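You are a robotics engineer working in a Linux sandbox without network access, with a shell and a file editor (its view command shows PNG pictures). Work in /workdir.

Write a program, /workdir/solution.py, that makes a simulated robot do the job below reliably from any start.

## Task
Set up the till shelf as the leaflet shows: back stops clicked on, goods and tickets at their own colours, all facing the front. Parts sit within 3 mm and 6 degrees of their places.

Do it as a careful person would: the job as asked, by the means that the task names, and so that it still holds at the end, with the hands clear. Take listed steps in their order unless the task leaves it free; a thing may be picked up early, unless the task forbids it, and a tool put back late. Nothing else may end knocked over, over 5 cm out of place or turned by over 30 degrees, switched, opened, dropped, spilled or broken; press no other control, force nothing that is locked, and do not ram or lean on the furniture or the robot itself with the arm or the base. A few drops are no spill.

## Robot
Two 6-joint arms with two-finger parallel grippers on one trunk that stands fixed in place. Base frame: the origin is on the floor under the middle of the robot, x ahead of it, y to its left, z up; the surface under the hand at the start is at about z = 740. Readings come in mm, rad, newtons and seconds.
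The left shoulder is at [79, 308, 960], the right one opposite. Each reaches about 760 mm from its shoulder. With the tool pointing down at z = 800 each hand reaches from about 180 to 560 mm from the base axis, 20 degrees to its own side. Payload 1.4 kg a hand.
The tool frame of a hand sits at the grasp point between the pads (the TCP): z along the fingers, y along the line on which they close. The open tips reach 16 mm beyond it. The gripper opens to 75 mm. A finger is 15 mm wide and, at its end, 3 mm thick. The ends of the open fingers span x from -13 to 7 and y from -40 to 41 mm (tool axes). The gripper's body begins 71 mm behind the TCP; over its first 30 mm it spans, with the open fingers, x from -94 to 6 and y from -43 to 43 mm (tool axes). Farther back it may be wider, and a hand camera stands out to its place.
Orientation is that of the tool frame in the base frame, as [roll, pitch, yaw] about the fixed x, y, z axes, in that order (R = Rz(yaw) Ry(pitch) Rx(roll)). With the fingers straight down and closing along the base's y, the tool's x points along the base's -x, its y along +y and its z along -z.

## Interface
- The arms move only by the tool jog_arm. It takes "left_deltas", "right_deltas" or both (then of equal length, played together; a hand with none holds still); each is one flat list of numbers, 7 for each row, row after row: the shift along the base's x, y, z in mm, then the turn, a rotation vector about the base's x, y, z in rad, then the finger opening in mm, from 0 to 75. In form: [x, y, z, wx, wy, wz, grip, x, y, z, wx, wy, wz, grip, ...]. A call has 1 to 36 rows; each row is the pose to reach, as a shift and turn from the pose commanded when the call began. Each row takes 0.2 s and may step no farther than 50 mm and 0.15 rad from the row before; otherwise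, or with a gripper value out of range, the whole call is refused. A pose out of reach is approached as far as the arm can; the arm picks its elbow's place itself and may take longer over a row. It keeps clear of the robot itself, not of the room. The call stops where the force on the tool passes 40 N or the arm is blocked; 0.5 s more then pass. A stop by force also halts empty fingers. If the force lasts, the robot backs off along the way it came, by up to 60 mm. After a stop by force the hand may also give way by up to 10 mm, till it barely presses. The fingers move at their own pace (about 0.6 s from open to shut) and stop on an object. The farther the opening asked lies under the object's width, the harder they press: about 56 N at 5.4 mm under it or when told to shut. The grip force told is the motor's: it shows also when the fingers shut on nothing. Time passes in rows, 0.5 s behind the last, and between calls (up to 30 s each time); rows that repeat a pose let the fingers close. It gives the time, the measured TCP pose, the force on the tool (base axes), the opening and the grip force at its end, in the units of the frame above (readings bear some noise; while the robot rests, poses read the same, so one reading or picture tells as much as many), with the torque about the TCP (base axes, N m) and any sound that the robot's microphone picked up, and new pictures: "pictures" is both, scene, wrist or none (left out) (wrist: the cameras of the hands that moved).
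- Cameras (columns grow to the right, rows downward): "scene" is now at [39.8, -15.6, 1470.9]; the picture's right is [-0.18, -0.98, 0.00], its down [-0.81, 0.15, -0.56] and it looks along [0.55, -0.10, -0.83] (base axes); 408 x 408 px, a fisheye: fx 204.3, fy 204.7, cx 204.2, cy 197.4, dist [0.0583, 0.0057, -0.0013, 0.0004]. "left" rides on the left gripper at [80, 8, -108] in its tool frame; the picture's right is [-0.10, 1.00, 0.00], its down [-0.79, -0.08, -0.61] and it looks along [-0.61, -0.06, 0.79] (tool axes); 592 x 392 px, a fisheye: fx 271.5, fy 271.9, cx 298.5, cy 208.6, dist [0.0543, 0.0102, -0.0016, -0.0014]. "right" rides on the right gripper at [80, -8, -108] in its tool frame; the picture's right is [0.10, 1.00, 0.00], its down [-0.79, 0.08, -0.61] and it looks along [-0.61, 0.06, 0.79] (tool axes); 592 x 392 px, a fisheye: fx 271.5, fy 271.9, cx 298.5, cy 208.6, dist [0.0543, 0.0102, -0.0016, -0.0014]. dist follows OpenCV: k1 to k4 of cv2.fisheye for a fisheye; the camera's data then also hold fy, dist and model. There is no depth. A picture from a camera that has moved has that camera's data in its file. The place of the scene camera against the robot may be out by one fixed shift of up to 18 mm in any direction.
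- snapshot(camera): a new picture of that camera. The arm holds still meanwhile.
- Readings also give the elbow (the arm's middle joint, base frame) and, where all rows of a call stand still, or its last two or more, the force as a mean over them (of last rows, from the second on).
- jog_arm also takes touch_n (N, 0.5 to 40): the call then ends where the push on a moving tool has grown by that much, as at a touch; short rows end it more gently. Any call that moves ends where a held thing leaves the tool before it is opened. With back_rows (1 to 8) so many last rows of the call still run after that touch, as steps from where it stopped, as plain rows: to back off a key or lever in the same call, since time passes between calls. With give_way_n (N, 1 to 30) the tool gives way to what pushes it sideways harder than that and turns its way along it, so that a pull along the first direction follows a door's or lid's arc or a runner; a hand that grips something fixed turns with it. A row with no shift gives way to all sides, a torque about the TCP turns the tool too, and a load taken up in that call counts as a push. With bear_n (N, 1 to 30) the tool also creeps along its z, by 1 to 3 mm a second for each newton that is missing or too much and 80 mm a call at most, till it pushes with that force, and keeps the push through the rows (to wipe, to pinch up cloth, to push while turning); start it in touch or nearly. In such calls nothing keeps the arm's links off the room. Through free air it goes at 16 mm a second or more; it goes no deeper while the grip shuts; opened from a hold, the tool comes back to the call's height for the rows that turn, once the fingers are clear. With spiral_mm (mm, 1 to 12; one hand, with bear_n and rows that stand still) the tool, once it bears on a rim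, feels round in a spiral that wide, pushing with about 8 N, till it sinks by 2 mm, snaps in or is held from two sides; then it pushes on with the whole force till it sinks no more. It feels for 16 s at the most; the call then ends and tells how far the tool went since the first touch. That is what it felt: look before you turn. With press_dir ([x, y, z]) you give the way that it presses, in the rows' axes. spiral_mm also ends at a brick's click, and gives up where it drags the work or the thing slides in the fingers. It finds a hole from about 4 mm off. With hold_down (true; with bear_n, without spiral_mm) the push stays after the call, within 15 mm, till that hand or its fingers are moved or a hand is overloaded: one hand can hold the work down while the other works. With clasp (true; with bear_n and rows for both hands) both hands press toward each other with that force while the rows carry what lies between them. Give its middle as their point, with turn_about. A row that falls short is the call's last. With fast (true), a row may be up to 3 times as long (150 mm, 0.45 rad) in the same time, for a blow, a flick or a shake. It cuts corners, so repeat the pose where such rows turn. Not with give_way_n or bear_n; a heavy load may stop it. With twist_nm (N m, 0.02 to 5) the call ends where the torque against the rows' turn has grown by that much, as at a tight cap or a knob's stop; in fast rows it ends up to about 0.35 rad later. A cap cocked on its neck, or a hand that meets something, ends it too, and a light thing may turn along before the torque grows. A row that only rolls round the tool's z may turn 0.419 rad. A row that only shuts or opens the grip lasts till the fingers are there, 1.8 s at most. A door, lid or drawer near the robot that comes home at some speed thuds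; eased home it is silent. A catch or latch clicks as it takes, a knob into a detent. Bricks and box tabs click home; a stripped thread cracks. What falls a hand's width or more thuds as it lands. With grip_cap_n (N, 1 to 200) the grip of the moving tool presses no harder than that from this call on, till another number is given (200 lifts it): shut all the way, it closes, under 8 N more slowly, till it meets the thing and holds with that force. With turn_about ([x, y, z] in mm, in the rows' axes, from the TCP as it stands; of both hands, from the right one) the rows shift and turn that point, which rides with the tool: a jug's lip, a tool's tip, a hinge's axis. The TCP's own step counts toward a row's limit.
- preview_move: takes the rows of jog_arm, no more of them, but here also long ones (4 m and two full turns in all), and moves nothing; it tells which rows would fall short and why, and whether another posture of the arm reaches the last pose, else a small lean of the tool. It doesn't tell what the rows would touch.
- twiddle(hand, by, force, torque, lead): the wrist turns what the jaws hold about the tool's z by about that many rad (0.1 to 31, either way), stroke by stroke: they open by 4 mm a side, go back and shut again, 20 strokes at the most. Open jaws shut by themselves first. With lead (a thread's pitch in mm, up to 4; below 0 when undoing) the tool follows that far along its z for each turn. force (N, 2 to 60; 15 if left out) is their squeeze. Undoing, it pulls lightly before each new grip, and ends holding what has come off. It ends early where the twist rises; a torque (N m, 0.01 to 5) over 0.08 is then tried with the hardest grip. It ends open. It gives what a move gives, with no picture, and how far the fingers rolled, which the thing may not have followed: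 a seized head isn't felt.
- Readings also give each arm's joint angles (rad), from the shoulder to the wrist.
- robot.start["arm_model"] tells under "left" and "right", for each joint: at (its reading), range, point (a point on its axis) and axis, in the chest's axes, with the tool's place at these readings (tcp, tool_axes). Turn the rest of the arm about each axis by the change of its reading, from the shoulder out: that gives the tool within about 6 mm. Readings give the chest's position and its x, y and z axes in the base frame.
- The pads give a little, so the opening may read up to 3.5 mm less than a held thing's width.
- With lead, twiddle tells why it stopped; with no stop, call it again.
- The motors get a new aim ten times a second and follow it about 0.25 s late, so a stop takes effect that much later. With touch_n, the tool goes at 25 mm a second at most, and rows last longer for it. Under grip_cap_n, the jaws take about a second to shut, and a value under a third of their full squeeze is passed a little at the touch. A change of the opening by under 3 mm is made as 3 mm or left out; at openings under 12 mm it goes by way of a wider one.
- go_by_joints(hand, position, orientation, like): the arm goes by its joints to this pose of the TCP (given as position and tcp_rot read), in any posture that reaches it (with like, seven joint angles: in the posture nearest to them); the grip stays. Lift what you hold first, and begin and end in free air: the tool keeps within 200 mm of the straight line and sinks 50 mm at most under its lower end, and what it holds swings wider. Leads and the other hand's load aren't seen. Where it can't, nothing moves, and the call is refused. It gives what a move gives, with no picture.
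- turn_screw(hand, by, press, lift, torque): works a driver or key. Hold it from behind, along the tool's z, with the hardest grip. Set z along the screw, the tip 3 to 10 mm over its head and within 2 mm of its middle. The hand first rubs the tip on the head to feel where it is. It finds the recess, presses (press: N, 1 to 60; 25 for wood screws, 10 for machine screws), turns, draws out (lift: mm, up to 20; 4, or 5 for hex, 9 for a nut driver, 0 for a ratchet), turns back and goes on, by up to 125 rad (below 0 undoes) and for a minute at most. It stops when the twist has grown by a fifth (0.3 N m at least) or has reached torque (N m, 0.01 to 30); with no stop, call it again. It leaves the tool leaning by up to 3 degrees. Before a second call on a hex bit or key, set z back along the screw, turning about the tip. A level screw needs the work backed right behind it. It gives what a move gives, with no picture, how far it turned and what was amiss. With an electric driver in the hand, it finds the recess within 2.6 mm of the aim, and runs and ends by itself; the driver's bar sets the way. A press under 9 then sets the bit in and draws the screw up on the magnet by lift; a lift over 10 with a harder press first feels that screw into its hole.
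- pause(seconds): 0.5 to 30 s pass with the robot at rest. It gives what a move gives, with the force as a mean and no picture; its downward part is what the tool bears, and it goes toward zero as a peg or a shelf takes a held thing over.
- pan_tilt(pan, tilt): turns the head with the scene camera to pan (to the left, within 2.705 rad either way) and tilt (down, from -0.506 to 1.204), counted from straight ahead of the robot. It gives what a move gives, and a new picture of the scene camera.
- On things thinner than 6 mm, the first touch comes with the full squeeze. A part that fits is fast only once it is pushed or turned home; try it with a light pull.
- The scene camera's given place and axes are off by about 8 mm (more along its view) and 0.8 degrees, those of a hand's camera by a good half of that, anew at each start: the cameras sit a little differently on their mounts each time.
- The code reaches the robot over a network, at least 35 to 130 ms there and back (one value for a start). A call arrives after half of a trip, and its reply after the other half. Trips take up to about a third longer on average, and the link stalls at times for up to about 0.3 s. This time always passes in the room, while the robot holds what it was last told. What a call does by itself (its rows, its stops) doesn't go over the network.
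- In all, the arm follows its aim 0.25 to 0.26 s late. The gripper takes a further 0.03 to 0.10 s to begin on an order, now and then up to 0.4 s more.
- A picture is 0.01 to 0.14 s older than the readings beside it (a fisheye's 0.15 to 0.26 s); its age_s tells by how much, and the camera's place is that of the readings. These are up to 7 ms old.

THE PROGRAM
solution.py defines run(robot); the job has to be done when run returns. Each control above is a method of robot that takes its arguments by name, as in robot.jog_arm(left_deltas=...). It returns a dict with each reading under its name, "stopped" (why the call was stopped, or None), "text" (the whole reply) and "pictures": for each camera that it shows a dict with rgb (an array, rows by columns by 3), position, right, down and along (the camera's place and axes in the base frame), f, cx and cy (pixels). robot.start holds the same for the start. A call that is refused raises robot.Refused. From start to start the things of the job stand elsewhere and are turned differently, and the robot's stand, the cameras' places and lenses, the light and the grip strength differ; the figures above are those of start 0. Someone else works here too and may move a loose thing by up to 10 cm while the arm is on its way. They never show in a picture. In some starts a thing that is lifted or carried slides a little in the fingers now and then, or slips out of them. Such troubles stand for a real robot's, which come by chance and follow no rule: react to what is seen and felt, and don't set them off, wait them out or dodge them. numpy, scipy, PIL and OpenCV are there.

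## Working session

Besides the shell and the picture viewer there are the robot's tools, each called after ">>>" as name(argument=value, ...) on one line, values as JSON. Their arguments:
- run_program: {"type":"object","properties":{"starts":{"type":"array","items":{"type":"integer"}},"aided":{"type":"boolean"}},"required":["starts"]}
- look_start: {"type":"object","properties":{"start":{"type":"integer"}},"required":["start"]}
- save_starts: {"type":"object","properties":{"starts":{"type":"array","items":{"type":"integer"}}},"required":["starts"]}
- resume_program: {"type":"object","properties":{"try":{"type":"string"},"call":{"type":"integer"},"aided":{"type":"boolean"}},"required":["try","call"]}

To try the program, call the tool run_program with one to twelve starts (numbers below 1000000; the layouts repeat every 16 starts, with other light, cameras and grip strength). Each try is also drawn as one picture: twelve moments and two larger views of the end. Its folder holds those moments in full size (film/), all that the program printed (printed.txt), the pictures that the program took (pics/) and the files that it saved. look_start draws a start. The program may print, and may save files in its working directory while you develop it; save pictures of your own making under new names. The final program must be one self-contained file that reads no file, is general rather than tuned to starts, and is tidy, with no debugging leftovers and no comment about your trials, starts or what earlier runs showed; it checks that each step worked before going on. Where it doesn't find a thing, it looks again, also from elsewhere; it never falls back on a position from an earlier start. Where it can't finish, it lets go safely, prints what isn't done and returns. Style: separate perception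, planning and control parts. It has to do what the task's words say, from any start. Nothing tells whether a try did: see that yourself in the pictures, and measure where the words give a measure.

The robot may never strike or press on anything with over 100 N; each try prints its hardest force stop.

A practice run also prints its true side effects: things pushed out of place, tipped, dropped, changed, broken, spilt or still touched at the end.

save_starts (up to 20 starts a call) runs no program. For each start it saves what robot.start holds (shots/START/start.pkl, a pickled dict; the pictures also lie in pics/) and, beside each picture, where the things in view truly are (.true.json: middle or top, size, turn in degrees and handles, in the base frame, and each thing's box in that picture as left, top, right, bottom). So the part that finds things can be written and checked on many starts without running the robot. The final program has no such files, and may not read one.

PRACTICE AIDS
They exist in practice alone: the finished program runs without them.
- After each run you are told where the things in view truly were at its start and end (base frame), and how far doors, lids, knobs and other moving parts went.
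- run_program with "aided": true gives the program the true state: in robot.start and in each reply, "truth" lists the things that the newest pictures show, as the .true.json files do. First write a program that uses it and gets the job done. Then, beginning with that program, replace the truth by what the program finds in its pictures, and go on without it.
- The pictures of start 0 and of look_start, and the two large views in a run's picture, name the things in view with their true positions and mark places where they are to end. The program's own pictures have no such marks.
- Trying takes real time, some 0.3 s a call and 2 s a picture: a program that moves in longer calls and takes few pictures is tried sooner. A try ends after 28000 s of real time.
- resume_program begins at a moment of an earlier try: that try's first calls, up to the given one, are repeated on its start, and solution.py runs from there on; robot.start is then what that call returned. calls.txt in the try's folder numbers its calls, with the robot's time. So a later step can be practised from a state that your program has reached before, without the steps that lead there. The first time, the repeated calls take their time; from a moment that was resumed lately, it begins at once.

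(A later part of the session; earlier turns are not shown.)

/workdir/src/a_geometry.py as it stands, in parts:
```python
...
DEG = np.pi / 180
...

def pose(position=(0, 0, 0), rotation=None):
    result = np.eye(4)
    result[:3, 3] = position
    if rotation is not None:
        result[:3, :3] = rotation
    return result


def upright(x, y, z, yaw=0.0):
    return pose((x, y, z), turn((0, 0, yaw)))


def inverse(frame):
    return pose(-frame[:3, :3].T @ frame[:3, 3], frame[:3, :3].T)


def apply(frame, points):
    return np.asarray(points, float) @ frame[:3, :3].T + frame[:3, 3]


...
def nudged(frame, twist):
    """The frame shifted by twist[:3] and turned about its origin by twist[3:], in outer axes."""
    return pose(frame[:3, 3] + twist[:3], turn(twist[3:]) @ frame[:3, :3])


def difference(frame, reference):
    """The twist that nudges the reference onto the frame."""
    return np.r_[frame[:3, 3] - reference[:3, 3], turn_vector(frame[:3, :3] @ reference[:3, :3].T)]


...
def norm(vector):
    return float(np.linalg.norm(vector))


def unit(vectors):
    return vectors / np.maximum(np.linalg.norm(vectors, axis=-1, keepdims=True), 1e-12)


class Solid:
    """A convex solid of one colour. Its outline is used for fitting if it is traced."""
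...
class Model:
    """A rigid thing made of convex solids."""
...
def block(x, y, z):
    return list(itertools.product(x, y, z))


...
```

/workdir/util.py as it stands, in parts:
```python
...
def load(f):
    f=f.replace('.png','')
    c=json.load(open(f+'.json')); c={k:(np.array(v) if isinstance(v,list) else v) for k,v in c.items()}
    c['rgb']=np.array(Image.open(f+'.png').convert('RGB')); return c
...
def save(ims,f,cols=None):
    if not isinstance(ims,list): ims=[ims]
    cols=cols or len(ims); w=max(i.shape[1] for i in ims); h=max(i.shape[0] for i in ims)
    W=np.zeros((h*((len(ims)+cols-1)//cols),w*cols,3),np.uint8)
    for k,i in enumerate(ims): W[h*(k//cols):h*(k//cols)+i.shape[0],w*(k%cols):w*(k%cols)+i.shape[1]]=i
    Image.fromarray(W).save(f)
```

```bash
cd /workdir; cat > src/c_vision.py <<'E'
# ======================================================================================
# Perception: pictures, outlines and pose fitting
# ======================================================================================

# Each colour is a line in the plane (log R/G, log B/G), from dull to rich, and a range of
# log brightness against the desk's.
HUES = {
    WHITE: ((-0.04, 0.0), (0.03, 0.02), (-0.45, 3.0)),
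    DARK: ((-0.05, 0.06), (0.03, -0.02), (-4.0, -0.6)),
    PINK: ((0.33, 0.16), (0.85, 0.40), (-1.2, 3.0)),
    BLUE: ((-0.33, 0.27), (-1.10, 0.70), (-1.3, 3.0)),
    GREEN: ((-0.40, -0.27), (-0.95, -0.70), (-1.3, 3.0)),
    ORANGE: ((0.50, -0.38), (1.15, -0.75), (-1.3, 3.0)),
    WOOD: ((0.17, -0.27), (0.29, -0.45), (-1.2, 3.0)),
}
DESK_HUE = np.array([0.21, -0.33])


class Picture:
    """A fisheye picture with, for each pixel, the chance that it shows each colour."""

    def __init__(self, data):
        self.rgb = np.asarray(data['rgb'], np.uint8)
        self.focal = np.array([data['f'], data.get('fy', data['f'])], float)
        self.centre = np.array([data['cx'], data['cy']], float)
        self.bend = np.asarray(data.get('dist', np.zeros(4)), float)
        u, _, v = np.linalg.svd(np.c_[data['right'], data['down'], data['along']])
        self.reported = pose(data['position'], u @ v)
        self.size = np.array(self.rgb.shape[1::-1])
        self.smooth = cv2.GaussianBlur(self.rgb.astype(np.float32), (0, 0), 0.7)
        self._classify()

    def _classify(self):
        logs = np.log(self.smooth + 6)
        light = logs.mean(2)
        hue = np.dstack([logs[..., 0] - logs[..., 1], logs[..., 2] - logs[..., 1]])
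        desk = (np.abs(hue - DESK_HUE).max(2) < 0.13) & (light > 4.1)
        self.level = 4.8
        if desk.sum() > 1500:
            hue -= np.clip(0.7 * (np.median(hue[desk], 0) - DESK_HUE), -0.07, 0.07).astype(np.float32)
            self.level = float(np.percentile(light[desk], 65))
        light -= self.level
        costs = []
        for colour in range(len(HUES)):
            dull, rich, (darkest, lightest) = (np.array(v, np.float32) for v in HUES[colour])
            line, red, blue = rich - dull, hue[..., 0] - dull[0], hue[..., 1] - dull[1]
            along = np.clip((red * line[0] + blue * line[1]) / (line @ line), 0, 1)
            costs.append(((red - along * line[0]) ** 2 + (blue - along * line[1]) ** 2) / 0.09 ** 2
                         + (np.maximum(darkest - light, 0) + np.maximum(light - lightest, 0)) ** 2 / 0.12 ** 2)
        costs = np.array(costs)
        weights = np.exp(-0.5 * np.minimum(costs - costs.min(0), 40))
        self.chance = weights / weights.sum(0)
        self.label = costs.argmin(0)

    def _spread(self, angle):
        square = angle * angle
        return 1 + square * (self.bend[0] + square * (self.bend[1] + square * (self.bend[2] + square * self.bend[3])))

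    def project(self, points):
        """Pixels of points that are given in the camera's frame."""
        side = np.hypot(points[..., 0], points[..., 1]) + 1e-9
        angle = np.minimum(np.arctan2(side, points[..., 2]), 1.7)
        return points[..., :2] * (angle * self._spread(angle) / side)[..., None] * self.focal + self.centre

    def rays(self, pixels):
        flat = (np.asarray(pixels, float) - self.centre) / self.focal
        side = np.linalg.norm(flat, axis=-1) + 1e-12
        angle = side
        for _ in range(7):
            angle = side / self._spread(angle)
        return np.concatenate([flat * (np.sin(angle) / side)[..., None], np.cos(angle)[..., None]], -1)

    def shows(self, pixels, margin=3):
        return (np.all((pixels > margin) & (pixels < self.size - 1 - margin), -1)
                & (np.linalg.norm((pixels - self.centre) / self.focal, axis=-1) < 1.10))

    def chance_at(self, pixels, colours):
        columns, rows = np.moveaxis(np.clip(np.rint(pixels).astype(int), 0, self.size - 1), -1, 0)
        return self.chance[colours, rows, columns]


def cast(things, camera, rays):
    """For rays in the camera's frame: the depth, and the thing, face and colour that each meets."""
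    depth, colour = np.full(len(rays), np.inf), np.full(len(rays), UNKNOWN)
    owner, face = np.full(len(rays), -1), np.full(len(rays), -1)
    for i, (model, place) in enumerate(things):
        view = inverse(place) @ camera
        new_depth, solid, new_face = model.cast(view[:3, 3], rays @ view[:3, :3].T)
        nearer = new_depth < depth
        depth[nearer], owner[nearer], face[nearer] = new_depth[nearer], i, new_face[nearer]
        colour[nearer] = model.colours[solid[nearer]]
    return depth, owner, face, colour


class Outline:
    """Points on the visible edges of one of the things, with the colours to both their sides."""

    def __init__(self, picture, camera, things, index, spacing=3.5):
        model, place = things[index]
        view = inverse(camera) @ place
        facing = (model.normals @ inverse(view)[:3, 3] + model.offsets > 0)[model.edges[:, 2:4]]
        edges = model.edges[(facing.sum(1) == 1) | (facing.all(1) & model.sharp)]
        ends = model.points[edges[:, :2]]
        ends_seen = picture.project(apply(view, ends))
        lengths = np.minimum(np.linalg.norm(ends_seen[:, 0] - ends_seen[:, 1], axis=1), 400)
        counts = np.where(lengths > 1.5, np.maximum(lengths / spacing, 1), 0).astype(int)
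        which = np.repeat(np.arange(len(edges)), counts)
        share = (np.arange(len(which)) - np.repeat(np.cumsum(counts) - counts, counts) + 0.5) / counts[which]
        self.edge, self.share, self.crowd = edges[which], share, counts[which]
        self.tangent = unit(ends[which, 1] - ends[which, 0])
        self.points = ends[which, 0] + share[:, None] * (ends[which, 1] - ends[which, 0])
        self.keep(picture.shows(picture.project(apply(view, self.points)), 4))

        pixels, normals = self.seen(picture, view)
        probes = pixels + normals * np.array([-1.8, -0.4, 0.4, 1.8])[:, None, None]
        depth, owner, face, colour = (v.reshape(4, -1) for v in
                                      cast(things, camera, picture.rays(probes.reshape(-1, 2))))
        own = (owner[1:3] == index) & ((face[1:3] == self.edge[:, 2]) | (face[1:3] == self.edge[:, 3]))
        unhidden = depth[1:3].min(0) > np.linalg.norm(apply(view, self.points), axis=1) - 4
        self.before, self.behind = colour[1], colour[2]
        flush = (self.before == self.behind) & ~own.all(0)
        self.clean = (colour[0] == colour[1]) & (colour[2] == colour[3])
        self.keep(own.any(0) & unhidden & ~flush & (colour != MASKED).all(0))

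    def keep(self, chosen):
        for name, values in vars(self).items():
            setattr(self, name, values[chosen])

    def seen(self, picture, view):
        pixels = picture.project(apply(view, self.points))
        along = unit(picture.project(apply(view, self.points + 0.3 * self.tangent)) - pixels)
        return pixels, along[:, ::-1] * [1, -1]

    def agreement(self, picture, pixels, normals, gap=2.0):
        """How well the colours to both sides of the pixels fit, from -1 to 1."""
        score = 0
        for mine, other, side in ((self.before, self.behind, -1), (self.behind, self.before, 1)):
            colours = np.maximum(mine, 0)
            contrast = (picture.chance_at(pixels + side * gap * normals, colours)
                        - picture.chance_at(pixels - side * gap * normals, colours))
            score = score + contrast * np.where(mine < 0, 0, np.where(other < 0, 1, 0.5))
        return score

    def match(self, picture, view, reach):
        """The normals, the pixels where the picture has these edges, and the trust in each."""
        pixels, normals = self.seen(picture, view)
        steps = np.arange(-reach - 1.5, reach + 1.51, 0.5)
        line = pixels + steps[:, None, None] * normals
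        along = normals[:, ::-1] * [1, -1]
        tones = sum(cv2.remap(picture.smooth, (line + side * along).astype(np.float32), None, cv2.INTER_LINEAR,
                              borderMode=cv2.BORDER_REPLICATE) for side in (-1, 0, 1)) / 3
        slope = np.linalg.norm(tones[4:] - tones[:-4], axis=2) / np.exp(picture.level)
        steps, line = steps[3:-3], line[3:-3]
        lower, middle, upper = slope[:-2], slope[1:-1], slope[2:]
        crease = self.before == self.behind
        fitting = np.where(crease, 0.3 * (reach <= 2.5), np.maximum(self.agreement(picture, line, normals), 0))
        trust = fitting * np.clip((middle - 0.04) / 0.12, 0, 1) * ((middle >= lower) & (middle > upper))
        best = np.argmax(trust * np.exp(-0.5 * (steps[:, None] / reach) ** 2) * (0.5 + np.minimum(middle, 0.5)), 0)
        at = (best, np.arange(len(best)))
        fine = 0.25 * (upper[at] - lower[at]) / np.maximum(2 * middle[at] - upper[at] - lower[at], 1e-6)
        found = pixels + (steps[best] + np.clip(fine, -0.25, 0.25))[:, None] * normals
        return normals, found, trust[at] * np.where(self.clean, 1, 0.5)


def pixel_rates(picture, points, normals):
    """How far a pixel moves along its normal for each mm that its point moves, in camera axes."""
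    pixels = picture.project(points)
    return pixels, np.stack([np.sum((picture.project(points + 0.05 * axis) - pixels) * normals, 1) / 0.05
                             for axis in np.eye(3)], 1)
E
cat > models0.py <<'E'
import sys
exec(open('/workdir/src/a_geometry.py').read())
WHITE, DARK, PINK, BLUE, GREEN, ORANGE, WOOD = range(7)
UNKNOWN, MASKED = -1, -2
exec(open('/workdir/src/c_vision.py').read())
SP=dict(floor=14,top=69,wo=107,wi=103.5,xe=86.5,xi=84,lip=33,tx=76,ttop=31,tsh=26,tw=5.2,ttw=2.6,lx=76,gap=1.0,
  px0=41,px1=13,px2=17,pw=5,ph=8,ph2=11,pt=3.5,rail=98.5,rz=3,ry=107,pkx0=87,pkx1=98,pkz=17,pkw=28.5,si=2,so=3.5,sx=92.5,pks=13,pkiw=25.5,py0=77,py1=7,py2=-70)
def shelf_solids(p):
    g=type('P',(),p); S=[]
    S.append((block((-g.xe,g.xe),(-g.wo,g.wo),(0,g.floor)),WHITE))
    for s in (-1,1):
        S.append((block((-g.xe,g.xe),(s*g.wi,s*g.wo),(g.floor,g.top)),WHITE))
        S.append((block((s*g.xi,s*g.xe),(-g.wi,g.wi),(g.floor,g.lip)),WHITE))
        for k in range(15):
            y=-98+14*k
            S.append((block((s*g.tx,s*g.xi),(y-g.tw,y+g.tw),(g.floor,g.tsh))+block((s*g.tx,s*g.xi),(y-g.ttw,y+g.ttw),(g.ttop,)),WHITE))
    for (a,b),c,px,y in zip(((105,49),(49,-35),(-35,-105)),(PINK,BLUE,GREEN),(g.px0,g.px1,g.px2),(g.py0,g.py1,g.py2)):
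        S.append((block((-g.lx,g.lx),(min(a-g.gap,g.wi-.3),max(b+g.gap,-g.wi+.3)),(g.floor-1,g.floor+.1)),c))
        S.append((block((px-g.pw,px+g.pw),(y-g.pw,y+g.pw),(g.floor,g.floor+g.ph))+block((px-g.pt,px+g.pt),(y-g.pt,y+g.pt),(g.floor+g.ph2,)),DARK))
        y=(a+b)/2
        for xo,s in ((-g.pkx0,1),(-g.pkx1,-1)):
            S.append((block((xo,-g.sx+s*g.si),(y-g.pkw,y+g.pkw),(g.rz,g.pks))+block((xo,-g.sx+s*g.so),(y-g.pkw,y+g.pkw),(g.pkz,)),ORANGE))
            S.append((block((-g.sx-g.so,-g.sx+g.so),(y+s*g.pkiw,y+s*g.pkw),(g.rz,g.pkz-.05)),ORANGE))
    S.append((block((-g.rail,-g.xe),(-g.ry,g.ry),(0,g.rz)),ORANGE))
    return S
def mk(S): return Model([Solid(*s) for s in S])
FP=dict(tz=16,tx0=-8,tx1=3,tt=3,bz=-71,bx0=-94,bx1=6,bt0=15,bt1=15)
def finger_solids(p,opening):
    g=type('P',(),p); S=[]
    for s in (-1,1):
        h=opening/2
        S.append(([(x,s*(h+t),g.tz) for x in (g.tx0,g.tx1) for t in (0,g.tt)]+[(g.bx0,s*h,g.bz),(g.bx0,s*(h+g.bt0),g.bz),(g.bx1,s*h,g.bz),(g.bx1,s*(h+g.bt1),g.bz)],MASKED))
    S.append((block((-94,10),(-50,50),(-110,-66)),MASKED))
    return S
def mount(side):
    s=1 if side=='left' else -1
    u,_,v=np.linalg.svd(np.c_[[-0.10*s,1,0],[-.79,-.08*s,-.61],[-.61,-.06*s,.79]])
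    return pose((80,8*s,-108),u@v)
def draw(pic,cam,things,idx,sc=2,box=None):
    im=cv2.resize(pic.rgb,None,fx=sc,fy=sc,interpolation=cv2.INTER_CUBIC)
    for i in idx:
        o=Outline(pic,cam,things,i,1.5); px,_=o.seen(pic,inverse(cam)@things[i][1])
        for q,cr in zip(px,o.before==o.behind):
            cv2.circle(im,tuple(np.rint(((q+.5)*sc-.5)*16).astype(int)),8,(0,255,255) if cr else (255,255,0),-1,cv2.LINE_AA,4)
    if box: im=im[box[1]*sc:box[3]*sc,box[0]*sc:box[2]*sc]
    return im[::-1,::-1].copy()
def coarse(pic,cam,things,i,r=36):
    o=Outline(pic,cam,things,i,7); o.keep(o.before!=o.behind); px,n=o.seen(pic,inverse(cam)@things[i][1])
    best=None
    g=np.arange(-r,r+1,3.); sh=np.array([(a,b) for a in g for b in g])
    sc=o.agreement(pic,px+sh[:,None],n,3.5).mean(1); s=sh[sc.argmax()]
    a=pic.rays(px); b=pic.rays(px+s); R=Rotation.align_vectors(a,b)[0].as_matrix()
    return cam@pose((0,0,0),R)
def fitcam(pic,cam,things,idx,reaches=(10,7,5,3,2,2)):
    c0=cam.copy(); P=np.diag(1/np.r_[[15]*3,[.1]*3]**2)
    for reach in reaches:
        M=[]
        for i in idx:
            o=Outline(pic,cam,things,i); n,f,w=o.match(pic,inverse(cam)@things[i][1],reach); M.append((apply(things[i][1],o.points),n,f,w))
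        X,n,f,w=[np.concatenate(v) for v in zip(*M)]
        for it in range(4):
            px,G=pixel_rates(pic,apply(inverse(cam),X),n); G=G@cam[:3,:3].T
            J=-np.c_[G,np.cross(X-cam[:3,3],G)]; r=np.sum((f-px)*n,1); W=w/(1+(r/max(.5,reach/4))**2)
            cam=nudged(cam,np.linalg.solve(J.T@(J*W[:,None])+P,J.T@(W*r)-P@difference(cam,c0)))
    return cam,np.sqrt((W*r*r).sum()/W.sum()),W.sum()
E
cat > tmp/t1.py <<'E'
import sys; sys.path.insert(0,'/workdir')
from models0 import *; import util, time, pickle
np.set_printoptions(precision=1,suppress=True,linewidth=150)
sh=mk(shelf_solids(SP)); fi=mk(finger_solids(FP,75)); ims=[]; C={}
names=['runs/004_start0/pics/%03d_right'%k for k in (7,9,10,11,12,14,15,16,17,19,20,21,23,24,25,27,28,34,35)]+['runs/004_start0/pics/%03d_left'%k for k in (52,53,54,56,57)]+['runs/003_start0/pics/%03d_right'%k for k in (8,9,11)]+['runs/003_start0/pics/023_left']
for f in names:
    t=time.time(); pic=Picture(util.load(f)); cam=pic.reported; side=f.split('_')[-1]
    th=lambda cam:[(sh,upright(540,-50,740)),(fi,cam@inverse(mount(side)))]
    for k in range(2): cam=coarse(pic,cam,th(cam),0,36 if k==0 else 9)
    cam,e,n=fitcam(pic,cam,th(cam),[0]); cam,e,n=fitcam(pic,cam,th(cam),[0],(3,2,2)); d=difference(cam,pic.reported)
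    print(f[-9:],d[:3],d[3:]/DEG,'%.2f %d  %.1fs'%(e,n,time.time()-t)); C[f]=cam
    if f in (names[1],names[3],names[8],names[21]): ims.append(draw(pic,cam,th(cam),[0],3,(150,0,520,230) if 'right' in f else (200,0,570,230)))
util.save(ims,'tmp/a.png',2); pickle.dump(C,open('tmp/cams.pkl','wb'))
E
python3 tmp/t1.py
```

```text
007_right [-5.3 -0.7 -5.8] [ 1.4 -1.1  0.6] 0.37 356  0.6s
009_right [-8.6  3.1 -3.4] [ 1.6 -0.5  0.9] 0.37 435  0.7s
010_right [-8.8  3.6 -4.1] [ 1.4 -0.3  0.6] 0.41 389  0.6s
011_right [-0.9  3.   0.3] [1.4 0.1 0.2] 0.42 391  0.9s
012_right [0.9 2.8 1.2] [ 1.5  0.2 -0. ] 0.41 338  0.8s
014_right [2.9 3.8 3. ] [ 1.5  0.8 -0.2] 0.41 282  0.7s
015_right [2.4 2.3 4.1] [ 1.4  0.9 -0.3] 0.41 266  0.8s
016_right [3.1 0.3 1.1] [ 1.4  0.2 -0.7] 0.39 216  0.9s
017_right [-3.   3.9  2.2] [0.8 1.4 0.1] 0.42 271  0.9s
019_right [-5.3  4.8 -0.4] [1.  0.8 0.6] 0.42 265  0.8s
020_right [-0.8 -1.5  1.9] [2.  0.3 0.5] 0.47 273  0.5s
021_right [-8.2  2.3 -2.6] [ 0.5 -1.1 -0.2] 0.41 171  0.4s
023_right [-6.8 -1.3 -1.7] [ 0.4 -1.  -0.1] 0.40 152  0.3s
024_right [-0.4  0.6  0.2] [0.9 0.5 0.3] 0.43 150  0.4s
025_right [4.  1.  4.8] [2.1 1.1 0.7] 0.42 195  0.6s
027_right [-2.3 10.3  0. ] [ 0.1 -1.9 -0.5] 0.41 206  0.6s
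028_right [-6.9 11.7  3.2] [-0.1 -1.5  0.2] 0.38 244  0.6s
034_right [-10.9   8.4   5.9] [ 0.1 -1.6 -0.3] 0.34 152  0.6s
035_right [ 1.2  7.4 14.2] [-0.1 -0.   0.9] 0.51 107  0.5s
/052_left [ 8.1 -9.6 14.5] [ 4.7  0.6 -1.8] 0.31 172  0.5s
/053_left [10.6 -7.6 -7.2] [ 3.8  1.5 -1.9] 0.48 177  0.8s
/054_left [ 13.5  -4.4 -13. ] [ 2.5  1.  -2.6] 0.44 214  0.7s
/056_left [ 19.5   9.4 -10. ] [ 2.4  3.1 -2.9] 0.43 255  0.8s
/057_left [16.3  1.7 -5. ] [ 3.1  2.9 -2. ] 0.44 163  0.7s
008_right [-6.9  2.6 -3.6] [ 1.5 -1.   0.9] 0.34 335  0.4s
009_right [-3.1  0.7 -2.5] [1.  0.5 0.2] 0.41 371  0.9s
011_right [-1.8 -0.4  8.3] [1.7 1.7 0.6] 0.44 204  0.8s
/023_left [15.9  0.6 -0.3] [ 3.8  3.5 -2.4] 0.48 194  0.7s
```

View /workdir/tmp/a.png

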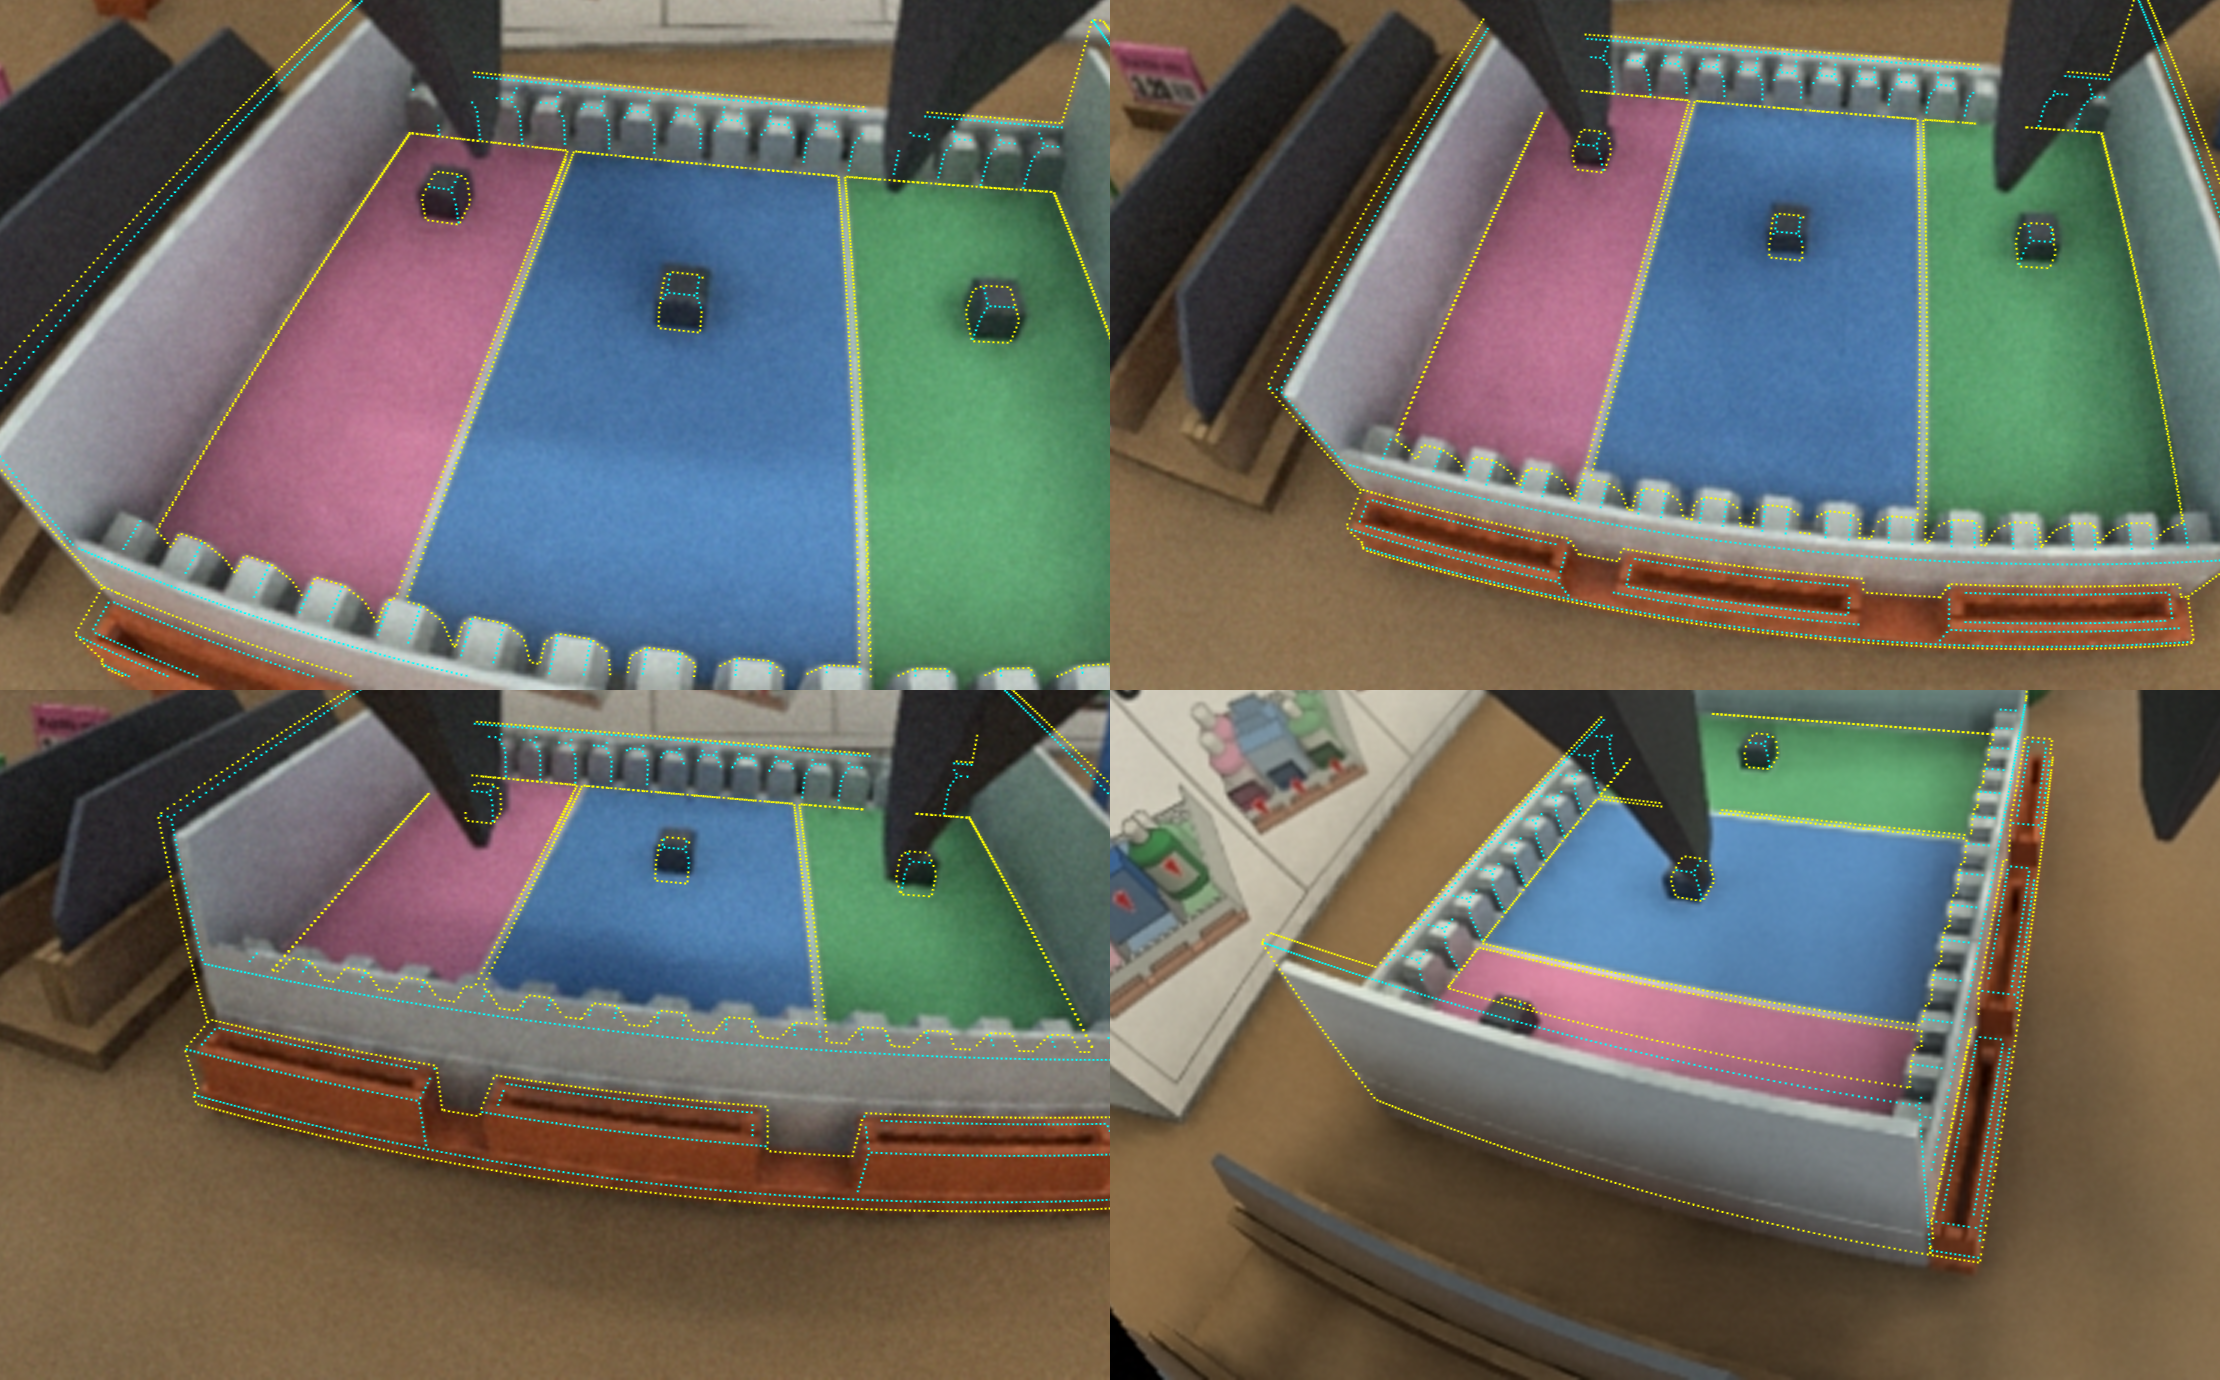

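```bash
cd /workdir; cat > bundle.py <<'E'
from models0 import *; import util
def bundle(views, build, P, free, reaches, psig=3.0, verbose=True):
    """views: dicts pic, cam, place(pose of the fitted model), others(fn cam -> things), sig (6 prior sigmas of cam), optional kw for build"""
    P=dict(P); P0=dict(P)
    for v in views: v.setdefault('cam0',v['cam'].copy())
    for reach in reaches:
        nf=len(free); H=np.eye(nf)/psig**2; b=np.array([(P0[k]-P[k])/psig**2 for k in free]); cache={}; back=[]; R2=0; WS=0
        for v in views:
            key=v.get('kw',())
            if key not in cache:
                S=build(P,*key); base=np.vstack([np.array(s[0],float) for s in S])
                D=np.array([(np.vstack([np.array(s[0],float) for s in build({**P,k:P[k]+.01},*key)])-base)/.01 for k in free])
                cache[key]=(mk(S),D)
            m,D=cache[key]; pic,cam,pl=v['pic'],v['cam'],v['place']
            th=[(m,pl)]+v['others'](cam)
            o=Outline(pic,cam,th,0,2.5); n,f,w=o.match(pic,inverse(cam)@pl,reach); X=apply(pl,o.points)
            px,G=pixel_rates(pic,apply(inverse(cam),X),n); G=G@cam[:3,:3].T
            Jc=-np.c_[G,np.cross(X-cam[:3,3],G)]; r=np.sum((f-px)*n,1); W=w/(1+(r/max(.6,reach/2.5))**2)
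            dX=D[:,o.edge[:,0]]*(1-o.share)[:,None]+D[:,o.edge[:,1]]*o.share[:,None]
            Jp=np.einsum('knj,nj->nk',dX,G@pl[:3,:3])
            if v.get('mode')=='upright':
                B=np.zeros((6,3)); B[0,0]=B[1,1]=1; B[5,2]=1; Jc=np.c_[G,np.cross(X-pl[:3,3],G)]@B; Pc=np.eye(3)*1e-3; pr=np.zeros(3)
            else:
                Pc=np.diag(1/np.array(v['sig'])**2); pr=-Pc@difference(cam,v['cam0'])
            Hc=np.linalg.inv(Jc.T@(Jc*W[:,None])+Pc); Hx=Jp.T@(Jc*W[:,None]); bc=Jc.T@(W*r)+pr
            H+=Jp.T@(Jp*W[:,None])-Hx@Hc@Hx.T; b+=Jp.T@(W*r)-Hx@Hc@bc; back.append((Hc,Hx,bc)); R2+=(W*r*r).sum(); WS+=W.sum()
            v['stat']=(np.sqrt((W*r*r).sum()/max(W.sum(),1e-9)),W.sum(),len(W))
        d=np.linalg.solve(H,b)
        for k,x in zip(free,d): P[k]+=x
        for v,(Hc,Hx,bc) in zip(views,back):
            e=Hc@(bc-Hx.T@d)
            if v.get('mode')=='upright': v['place']=nudged(v['place'],np.r_[e[:2],0,0,0,e[2]])
            else: v['cam']=nudged(v['cam'],e)
        if verbose: print('reach',reach,'rms %.3f w %d'%(np.sqrt(R2/WS),WS),end='; ')
    print('\n'+', '.join('%s=%.2f(%.2f)'%(k,P[k],s) for k,s in zip(free,np.sqrt(np.diag(np.linalg.inv(H))))))
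    return P
E
cat > tmp/t2.py <<'E'
import sys; sys.path.insert(0,'/workdir')
from bundle import *; import pickle
np.set_printoptions(precision=1,suppress=True,linewidth=150)
C=pickle.load(open('tmp/cams.pkl','rb')); fi=mk(finger_solids({**FP,'tx0':-13,'tx1':7,'tt':8,'tz':22,'bt0':28,'bt1':28},68))
V=[dict(name=f,pic=Picture(util.load(f)),cam=c,place=upright(540,-50,740),others=(lambda cam,s=f.split('_')[-1]:[(fi,cam@inverse(mount(s)))]),sig=[20]*3+[.1]*3) for f,c in C.items()]
P={**SP,'floor':18,'lip':37,'ttop':35,'tsh':30,'pw':5.5,'pt':4.5}
free=[k for k in P if k not in ('si','pks')]
P=bundle(V,shelf_solids,P,free,[7,7,7,5,5,5,4,4,3,3,2.5,2,2,2,1.5,1.5])
pickle.dump((P,{v['name']:v['cam'] for v in V}),open('tmp/shelf.pkl','wb'))
sh=mk(shelf_solids(P)); ims=[]
for v in V:
    d=difference(v['cam'],v['pic'].reported); print(v['name'][-9:],d[:3],d[3:]/DEG,np.array(v['stat'])*[10,1,1])
for i in (1,3,8,21):
    v=V[i]; ims.append(draw(v['pic'],v['cam'],[(sh,v['place'])]+v['others'](v['cam']),[0],3,(220,0,520,230) if 'right' in v['name'] else (230,0,530,230)))
util.save(ims,'tmp/a.png',2)
E
python3 tmp/t2.py
```

```text
reach 7 rms 1.807 w 11402; reach 7 rms 0.838 w 15140; reach 7 rms 0.547 w 15720; reach 5 rms 0.442 w 15450; reach 5 rms 0.439 w 15428; reach 5 rms 0.435 w 15390; reach 4 rms 0.416 w 15087; reach 4 rms 0.408 w 15113; reach 3 rms 0.377 w 14648; reach 3 rms 0.370 w 14650; reach 2.5 rms 0.438 w 16139; reach 2 rms 0.370 w 15748; reach 2 rms 0.364 w 15926; reach 2 rms 0.360 w 16032; reach 1.5 rms 0.316 w 14879; reach 1.5 rms 0.310 w 14928; 
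floor=21.33(0.14), top=67.10(0.14), wo=108.02(0.04), wi=104.40(0.05), xe=87.78(0.06), xi=85.34(0.10), lip=39.91(0.14), tx=75.96(0.06), ttop=36.01(0.14), tsh=31.24(0.55), tw=5.00(0.08), ttw=3.64(0.04), lx=75.95(0.08), gap=1.30(0.02), px0=42.66(0.35), px1=14.40(0.25), px2=18.44(0.28), pw=0.09(0.50), ph=16.08(0.75), ph2=9.45(0.24), pt=5.94(0.10), rail=99.16(0.08), rz=5.61(0.19), ry=108.03(0.13), pkx0=88.06(0.19), pkx1=99.29(0.08), pkz=17.89(0.14), pkw=28.52(0.08), so=4.15(0.04), sx=92.14(0.07), pkiw=26.12(0.21), py0=77.77(0.26), py1=7.01(0.14), py2=-70.82(0.18)
007_right [-7.5 -1.3  3.3] [ 1.5 -1.1  0.5] [   3.5  651.1 1282. ]
009_right [-9.9  2.9  3.7] [ 1.6 -0.7  1. ] [   3.   809.1 1507. ]
010_right [-10.9   3.3   3. ] [ 1.5 -0.6  0.7] [   3.2  721.6 1512. ]
011_right [-7.8  3.   4.2] [ 1.4 -1.3  0.3] [   2.7  859.8 1650. ]
012_right [-7.2  3.   4.5] [ 1.5 -1.4  0. ] [   2.8  703.6 1379. ]
014_right [-6.6  2.7  5.9] [ 1.7 -0.8 -0.1] [   3.   573.6 1150. ]
015_right [-6.2  1.9  5.4] [ 1.4 -0.8 -0.2] [   3.3  526.1 1177. ]
016_right [-4.6  1.4  4. ] [ 1.2 -1.3 -0.8] [   3.2  448.3 1013. ]
017_right [-11.4   1.1   3.8] [ 1.2 -0.2  0.5] [   3.   624.1 1313. ]
019_right [-13.1   3.3   3.3] [ 1.2 -0.5  0.9] [   3.2  687.6 1602. ]
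020_right [-9.8  0.6  4.7] [ 1.8 -1.5  0.2] [   2.8  642.4 1281. ]
021_right [-8.5 -2.1  6. ] [ 1.  -1.  -0.1] [  3.3 398.4 809. ]
023_right [-6.4 -4.   8.3] [ 0.6 -0.9  0. ] [  3.3 365.2 716. ]
024_right [-4.8 -3.8  6.4] [ 1.6 -0.2  0.3] [  3.3 366.  729. ]
025_right [-9.   2.   5.3] [ 1.8 -0.8  0.6] [  3.4 415.6 981. ]
027_right [-5.4  1.1  6.9] [ 1.1 -1.9 -0.6] [  3.2 396.9 977. ]
028_right [-9.1  1.9  7.3] [ 1.2 -1.6  0.1] [   2.8  505.4 1090. ]
034_right [-9.  -4.5  6.4] [ 1.8 -1.2 -0.2] [  3.4 233.8 579. ]
035_right [-9.4  0.2  4.8] [ 1.  -1.8  0.8] [  4.  245.3 702. ]
/052_left [ 7.2 -7.6 -1.1] [ 1.8  1.1 -2.4] [  3.1 263.1 791. ]
/053_left [ 9.3 -2.9 -3. ] [ 3.   1.  -2.1] [   2.8  563.  1288. ]
/054_left [11.5 -4.  -2.9] [ 2.7  1.1 -2.4] [   3.1  499.  1200. ]
/056_left [12.3 10.1 -5. ] [ 2.4  1.9 -2.9] [   3.3  600.  1265. ]
/057_left [13.   9.8 -4.6] [ 1.6  2.4 -2.2] [   3.4  381.  1025. ]
008_right [-8.6  2.7  3.2] [ 1.4 -1.4  0.8] [   2.4  654.6 1132. ]
009_right [-9.1  0.4  2.6] [ 1.  -0.5  0.2] [   3.   826.8 1656. ]
011_right [-10.2   1.4   4.9] [ 1.3 -0.5  0.4] [   3.4  454.1 1041. ]
/023_left [11.5  8.4 -1.1] [ 2.3  2.5 -2.6] [   3.2  513.3 1270. ]
```

View /workdir/tmp/a.png

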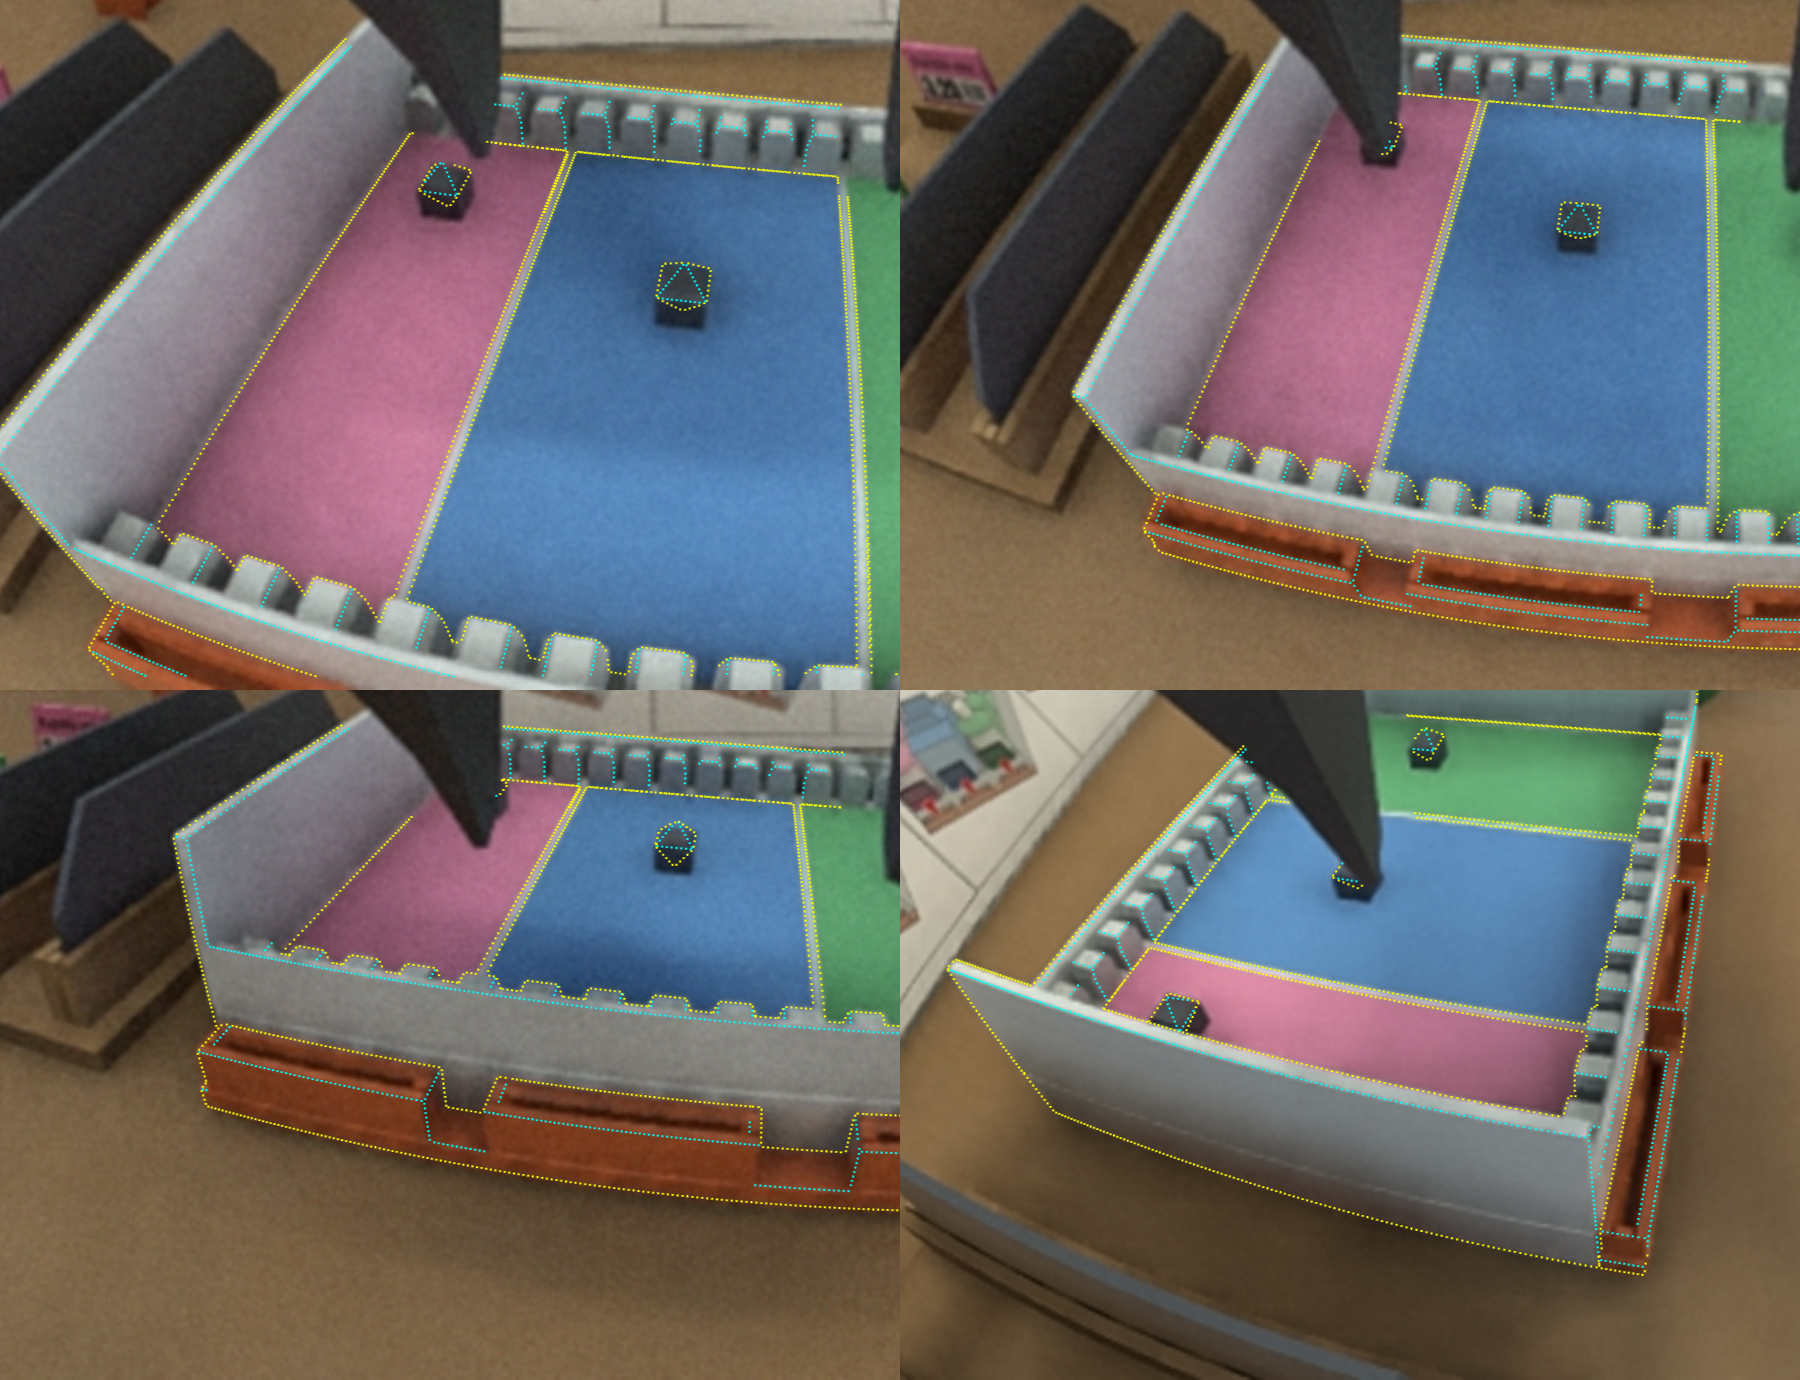

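```bash
cd /workdir; python3 - <<'E'
s=open('models0.py').read()
s=s.replace("y=-98+14*k","y=(k-7)*g.pitch").replace("((105,49),(49,-35),(-35,-105))","((g.b0,g.b1),(g.b1,g.b2),(g.b2,-g.b0))").replace("min(a-g.gap,g.wi-.3),max(b+g.gap,-g.wi+.3)","a-g.gap,b+g.gap")
s=s.replace("py2=-70)","py2=-70,pitch=13.9,b0=103.5,b1=48.5,b2=-34.7,ky0=76.3,ky1=7,ky2=-69.4)").replace("        y=(a+b)/2\n","        y={PINK:g.ky0,BLUE:g.ky1,GREEN:g.ky2}[c]\n")
s=s.replace("(px-g.pt,px+g.pt),(y-g.pt,y+g.pt),(g.floor+g.ph2,)","(px-g.pw+g.pc,px+g.pw-g.pc),(y-g.pw+g.pc,y+g.pw-g.pc),(g.floor+g.ph+g.pc,)").replace("pt=3.5","pc=0.5")
open('models0.py','w').write(s)
s=open('bundle.py').read()
s=s.replace("            if v.get('mode')=='upright':\n                B","""            for j,k in enumerate(free):
                if k[:2]=='L_' and v['name'].endswith(k.split('_')[2]):
                    u=(px-pic.centre); rr=np.sum((u/pic.focal)**2,1)
                    Jp[:,j]={'f':np.sum(u*n,1)/pic.focal[0],'cx':n[:,0],'cy':n[:,1],'k':np.sum(u*n,1)*rr*.01}[k.split('_')[1]]
            if v.get('mode')=='upright':
                B""")
s=s.replace("        for v,(Hc","""        for k,x in zip(free,d):
            for v in views:
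                if k[:2]=='L_' and v['name'].endswith(k.split('_')[2]):
                    w=k.split('_')[1]; pic=v['pic']
                    if w=='f': pic.focal=pic.focal+x
                    elif w=='k': pic.bend=pic.bend+[.01*x,0,0,0]
                    else: pic.centre=pic.centre+([x,0] if w=='cx' else [0,x])
        for v,(Hc""")
open('bundle.py','w').write(s)
E
cat > tmp/t2.py <<'E'
import sys; sys.path.insert(0,'/workdir')
from bundle import *; import pickle
np.set_printoptions(precision=1,suppress=True,linewidth=150)
P,C=pickle.load(open('tmp/shelf.pkl','rb')); fi=mk(finger_solids({**FP,'tx0':-13,'tx1':7,'tt':8,'tz':22,'bt0':28,'bt1':28},68))
V=[dict(name=f,pic=Picture(util.load(f)),cam=c,place=upright(540,-50,740),others=(lambda cam,s=f.split('_')[-1]:[(fi,cam@inverse(mount(s)))]),sig=[20]*3+[.1]*3) for f,c in C.items()]
P={**SP,**{k:v*107.15/108.02 for k,v in P.items()},'pw':5.5,'ph':9,'wo':107.15}
for v in V: v['cam'][:3,3]=[540,-50,740]+(v['cam'][:3,3]-[540,-50,740])*107.15/108.02
free=[k for k in P if k not in ('si','pks','pc','ph2','pt','wo')]
P=bundle(V,shelf_solids,P,free,[3,3,2.5,2,2,2,1.5,1.5,1.5],verbose=False)
pickle.dump((P,{v['name']:v['cam'] for v in V}),open('tmp/shelf2.pkl','wb'))
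L=['L_%s_%s'%(a,b) for b in ('right','left') for a in ('f','cx','cy','k')]
P=bundle(V,shelf_solids,{**P,**{k:0 for k in L}},free+L,[2,2,1.5,1.5,1.5,1.5])
E
python3 tmp/t2.py
```

```text
floor=21.56(0.14), top=66.82(0.14), wi=103.57(0.04), xe=87.07(0.07), xi=84.72(0.10), lip=39.78(0.14), tx=75.12(0.06), ttop=35.55(0.14), tsh=31.25(0.35), tw=5.15(0.06), ttw=3.43(0.04), lx=75.09(0.08), gap=1.28(0.02), px0=42.00(0.26), px1=13.88(0.21), px2=17.79(0.24), pw=5.98(0.07), ph=9.57(0.17), rail=98.29(0.08), rz=5.75(0.19), ry=107.23(0.13), pkx0=87.12(0.07), pkx1=98.37(0.08), pkz=17.65(0.14), pkw=28.17(0.07), so=4.13(0.06), sx=91.29(0.09), pkiw=25.47(0.19), py0=77.12(0.20), py1=6.94(0.12), py2=-70.26(0.16), pitch=14.06(0.01), b0=104.00(0.05), b1=48.41(0.03), b2=-34.65(0.03), ky0=77.26(0.09), ky1=7.03(0.12), ky2=-70.19(0.14)
reach 2 rms 0.326 w 16390; reach 2 rms 0.325 w 16428; reach 1.5 rms 0.286 w 15504; reach 1.5 rms 0.285 w 15466; reach 1.5 rms 0.284 w 15461; reach 1.5 rms 0.284 w 15465; 
floor=21.47(0.14), top=66.82(0.15), wi=103.56(0.04), xe=87.13(0.09), xi=84.73(0.11), lip=39.74(0.14), tx=75.18(0.08), ttop=35.51(0.14), tsh=31.23(0.35), tw=5.16(0.06), ttw=3.43(0.04), lx=75.18(0.10), gap=1.28(0.02), px0=42.02(0.26), px1=13.91(0.21), px2=17.88(0.24), pw=5.99(0.07), ph=9.53(0.17), rail=98.40(0.09), rz=5.71(0.19), ry=107.29(0.13), pkx0=87.20(0.18), pkx1=98.46(0.09), pkz=17.63(0.14), pkw=28.19(0.07), so=4.15(0.04), sx=91.35(0.09), pkiw=25.47(0.19), py0=77.23(0.20), py1=7.00(0.13), py2=-70.27(0.17), pitch=14.07(0.01), b0=104.07(0.07), b1=48.49(0.04), b2=-34.63(0.04), ky0=77.31(0.10), ky1=7.05(0.12), ky2=-70.21(0.14), L_f_right=-0.63(0.40), L_cx_right=-1.09(0.57), L_cy_right=-0.71(0.79), L_k_right=-0.21(0.06), L_f_left=-1.39(0.75), L_cx_left=-3.21(1.38), L_cy_left=-2.87(1.46), L_k_left=-0.17(0.12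)
```

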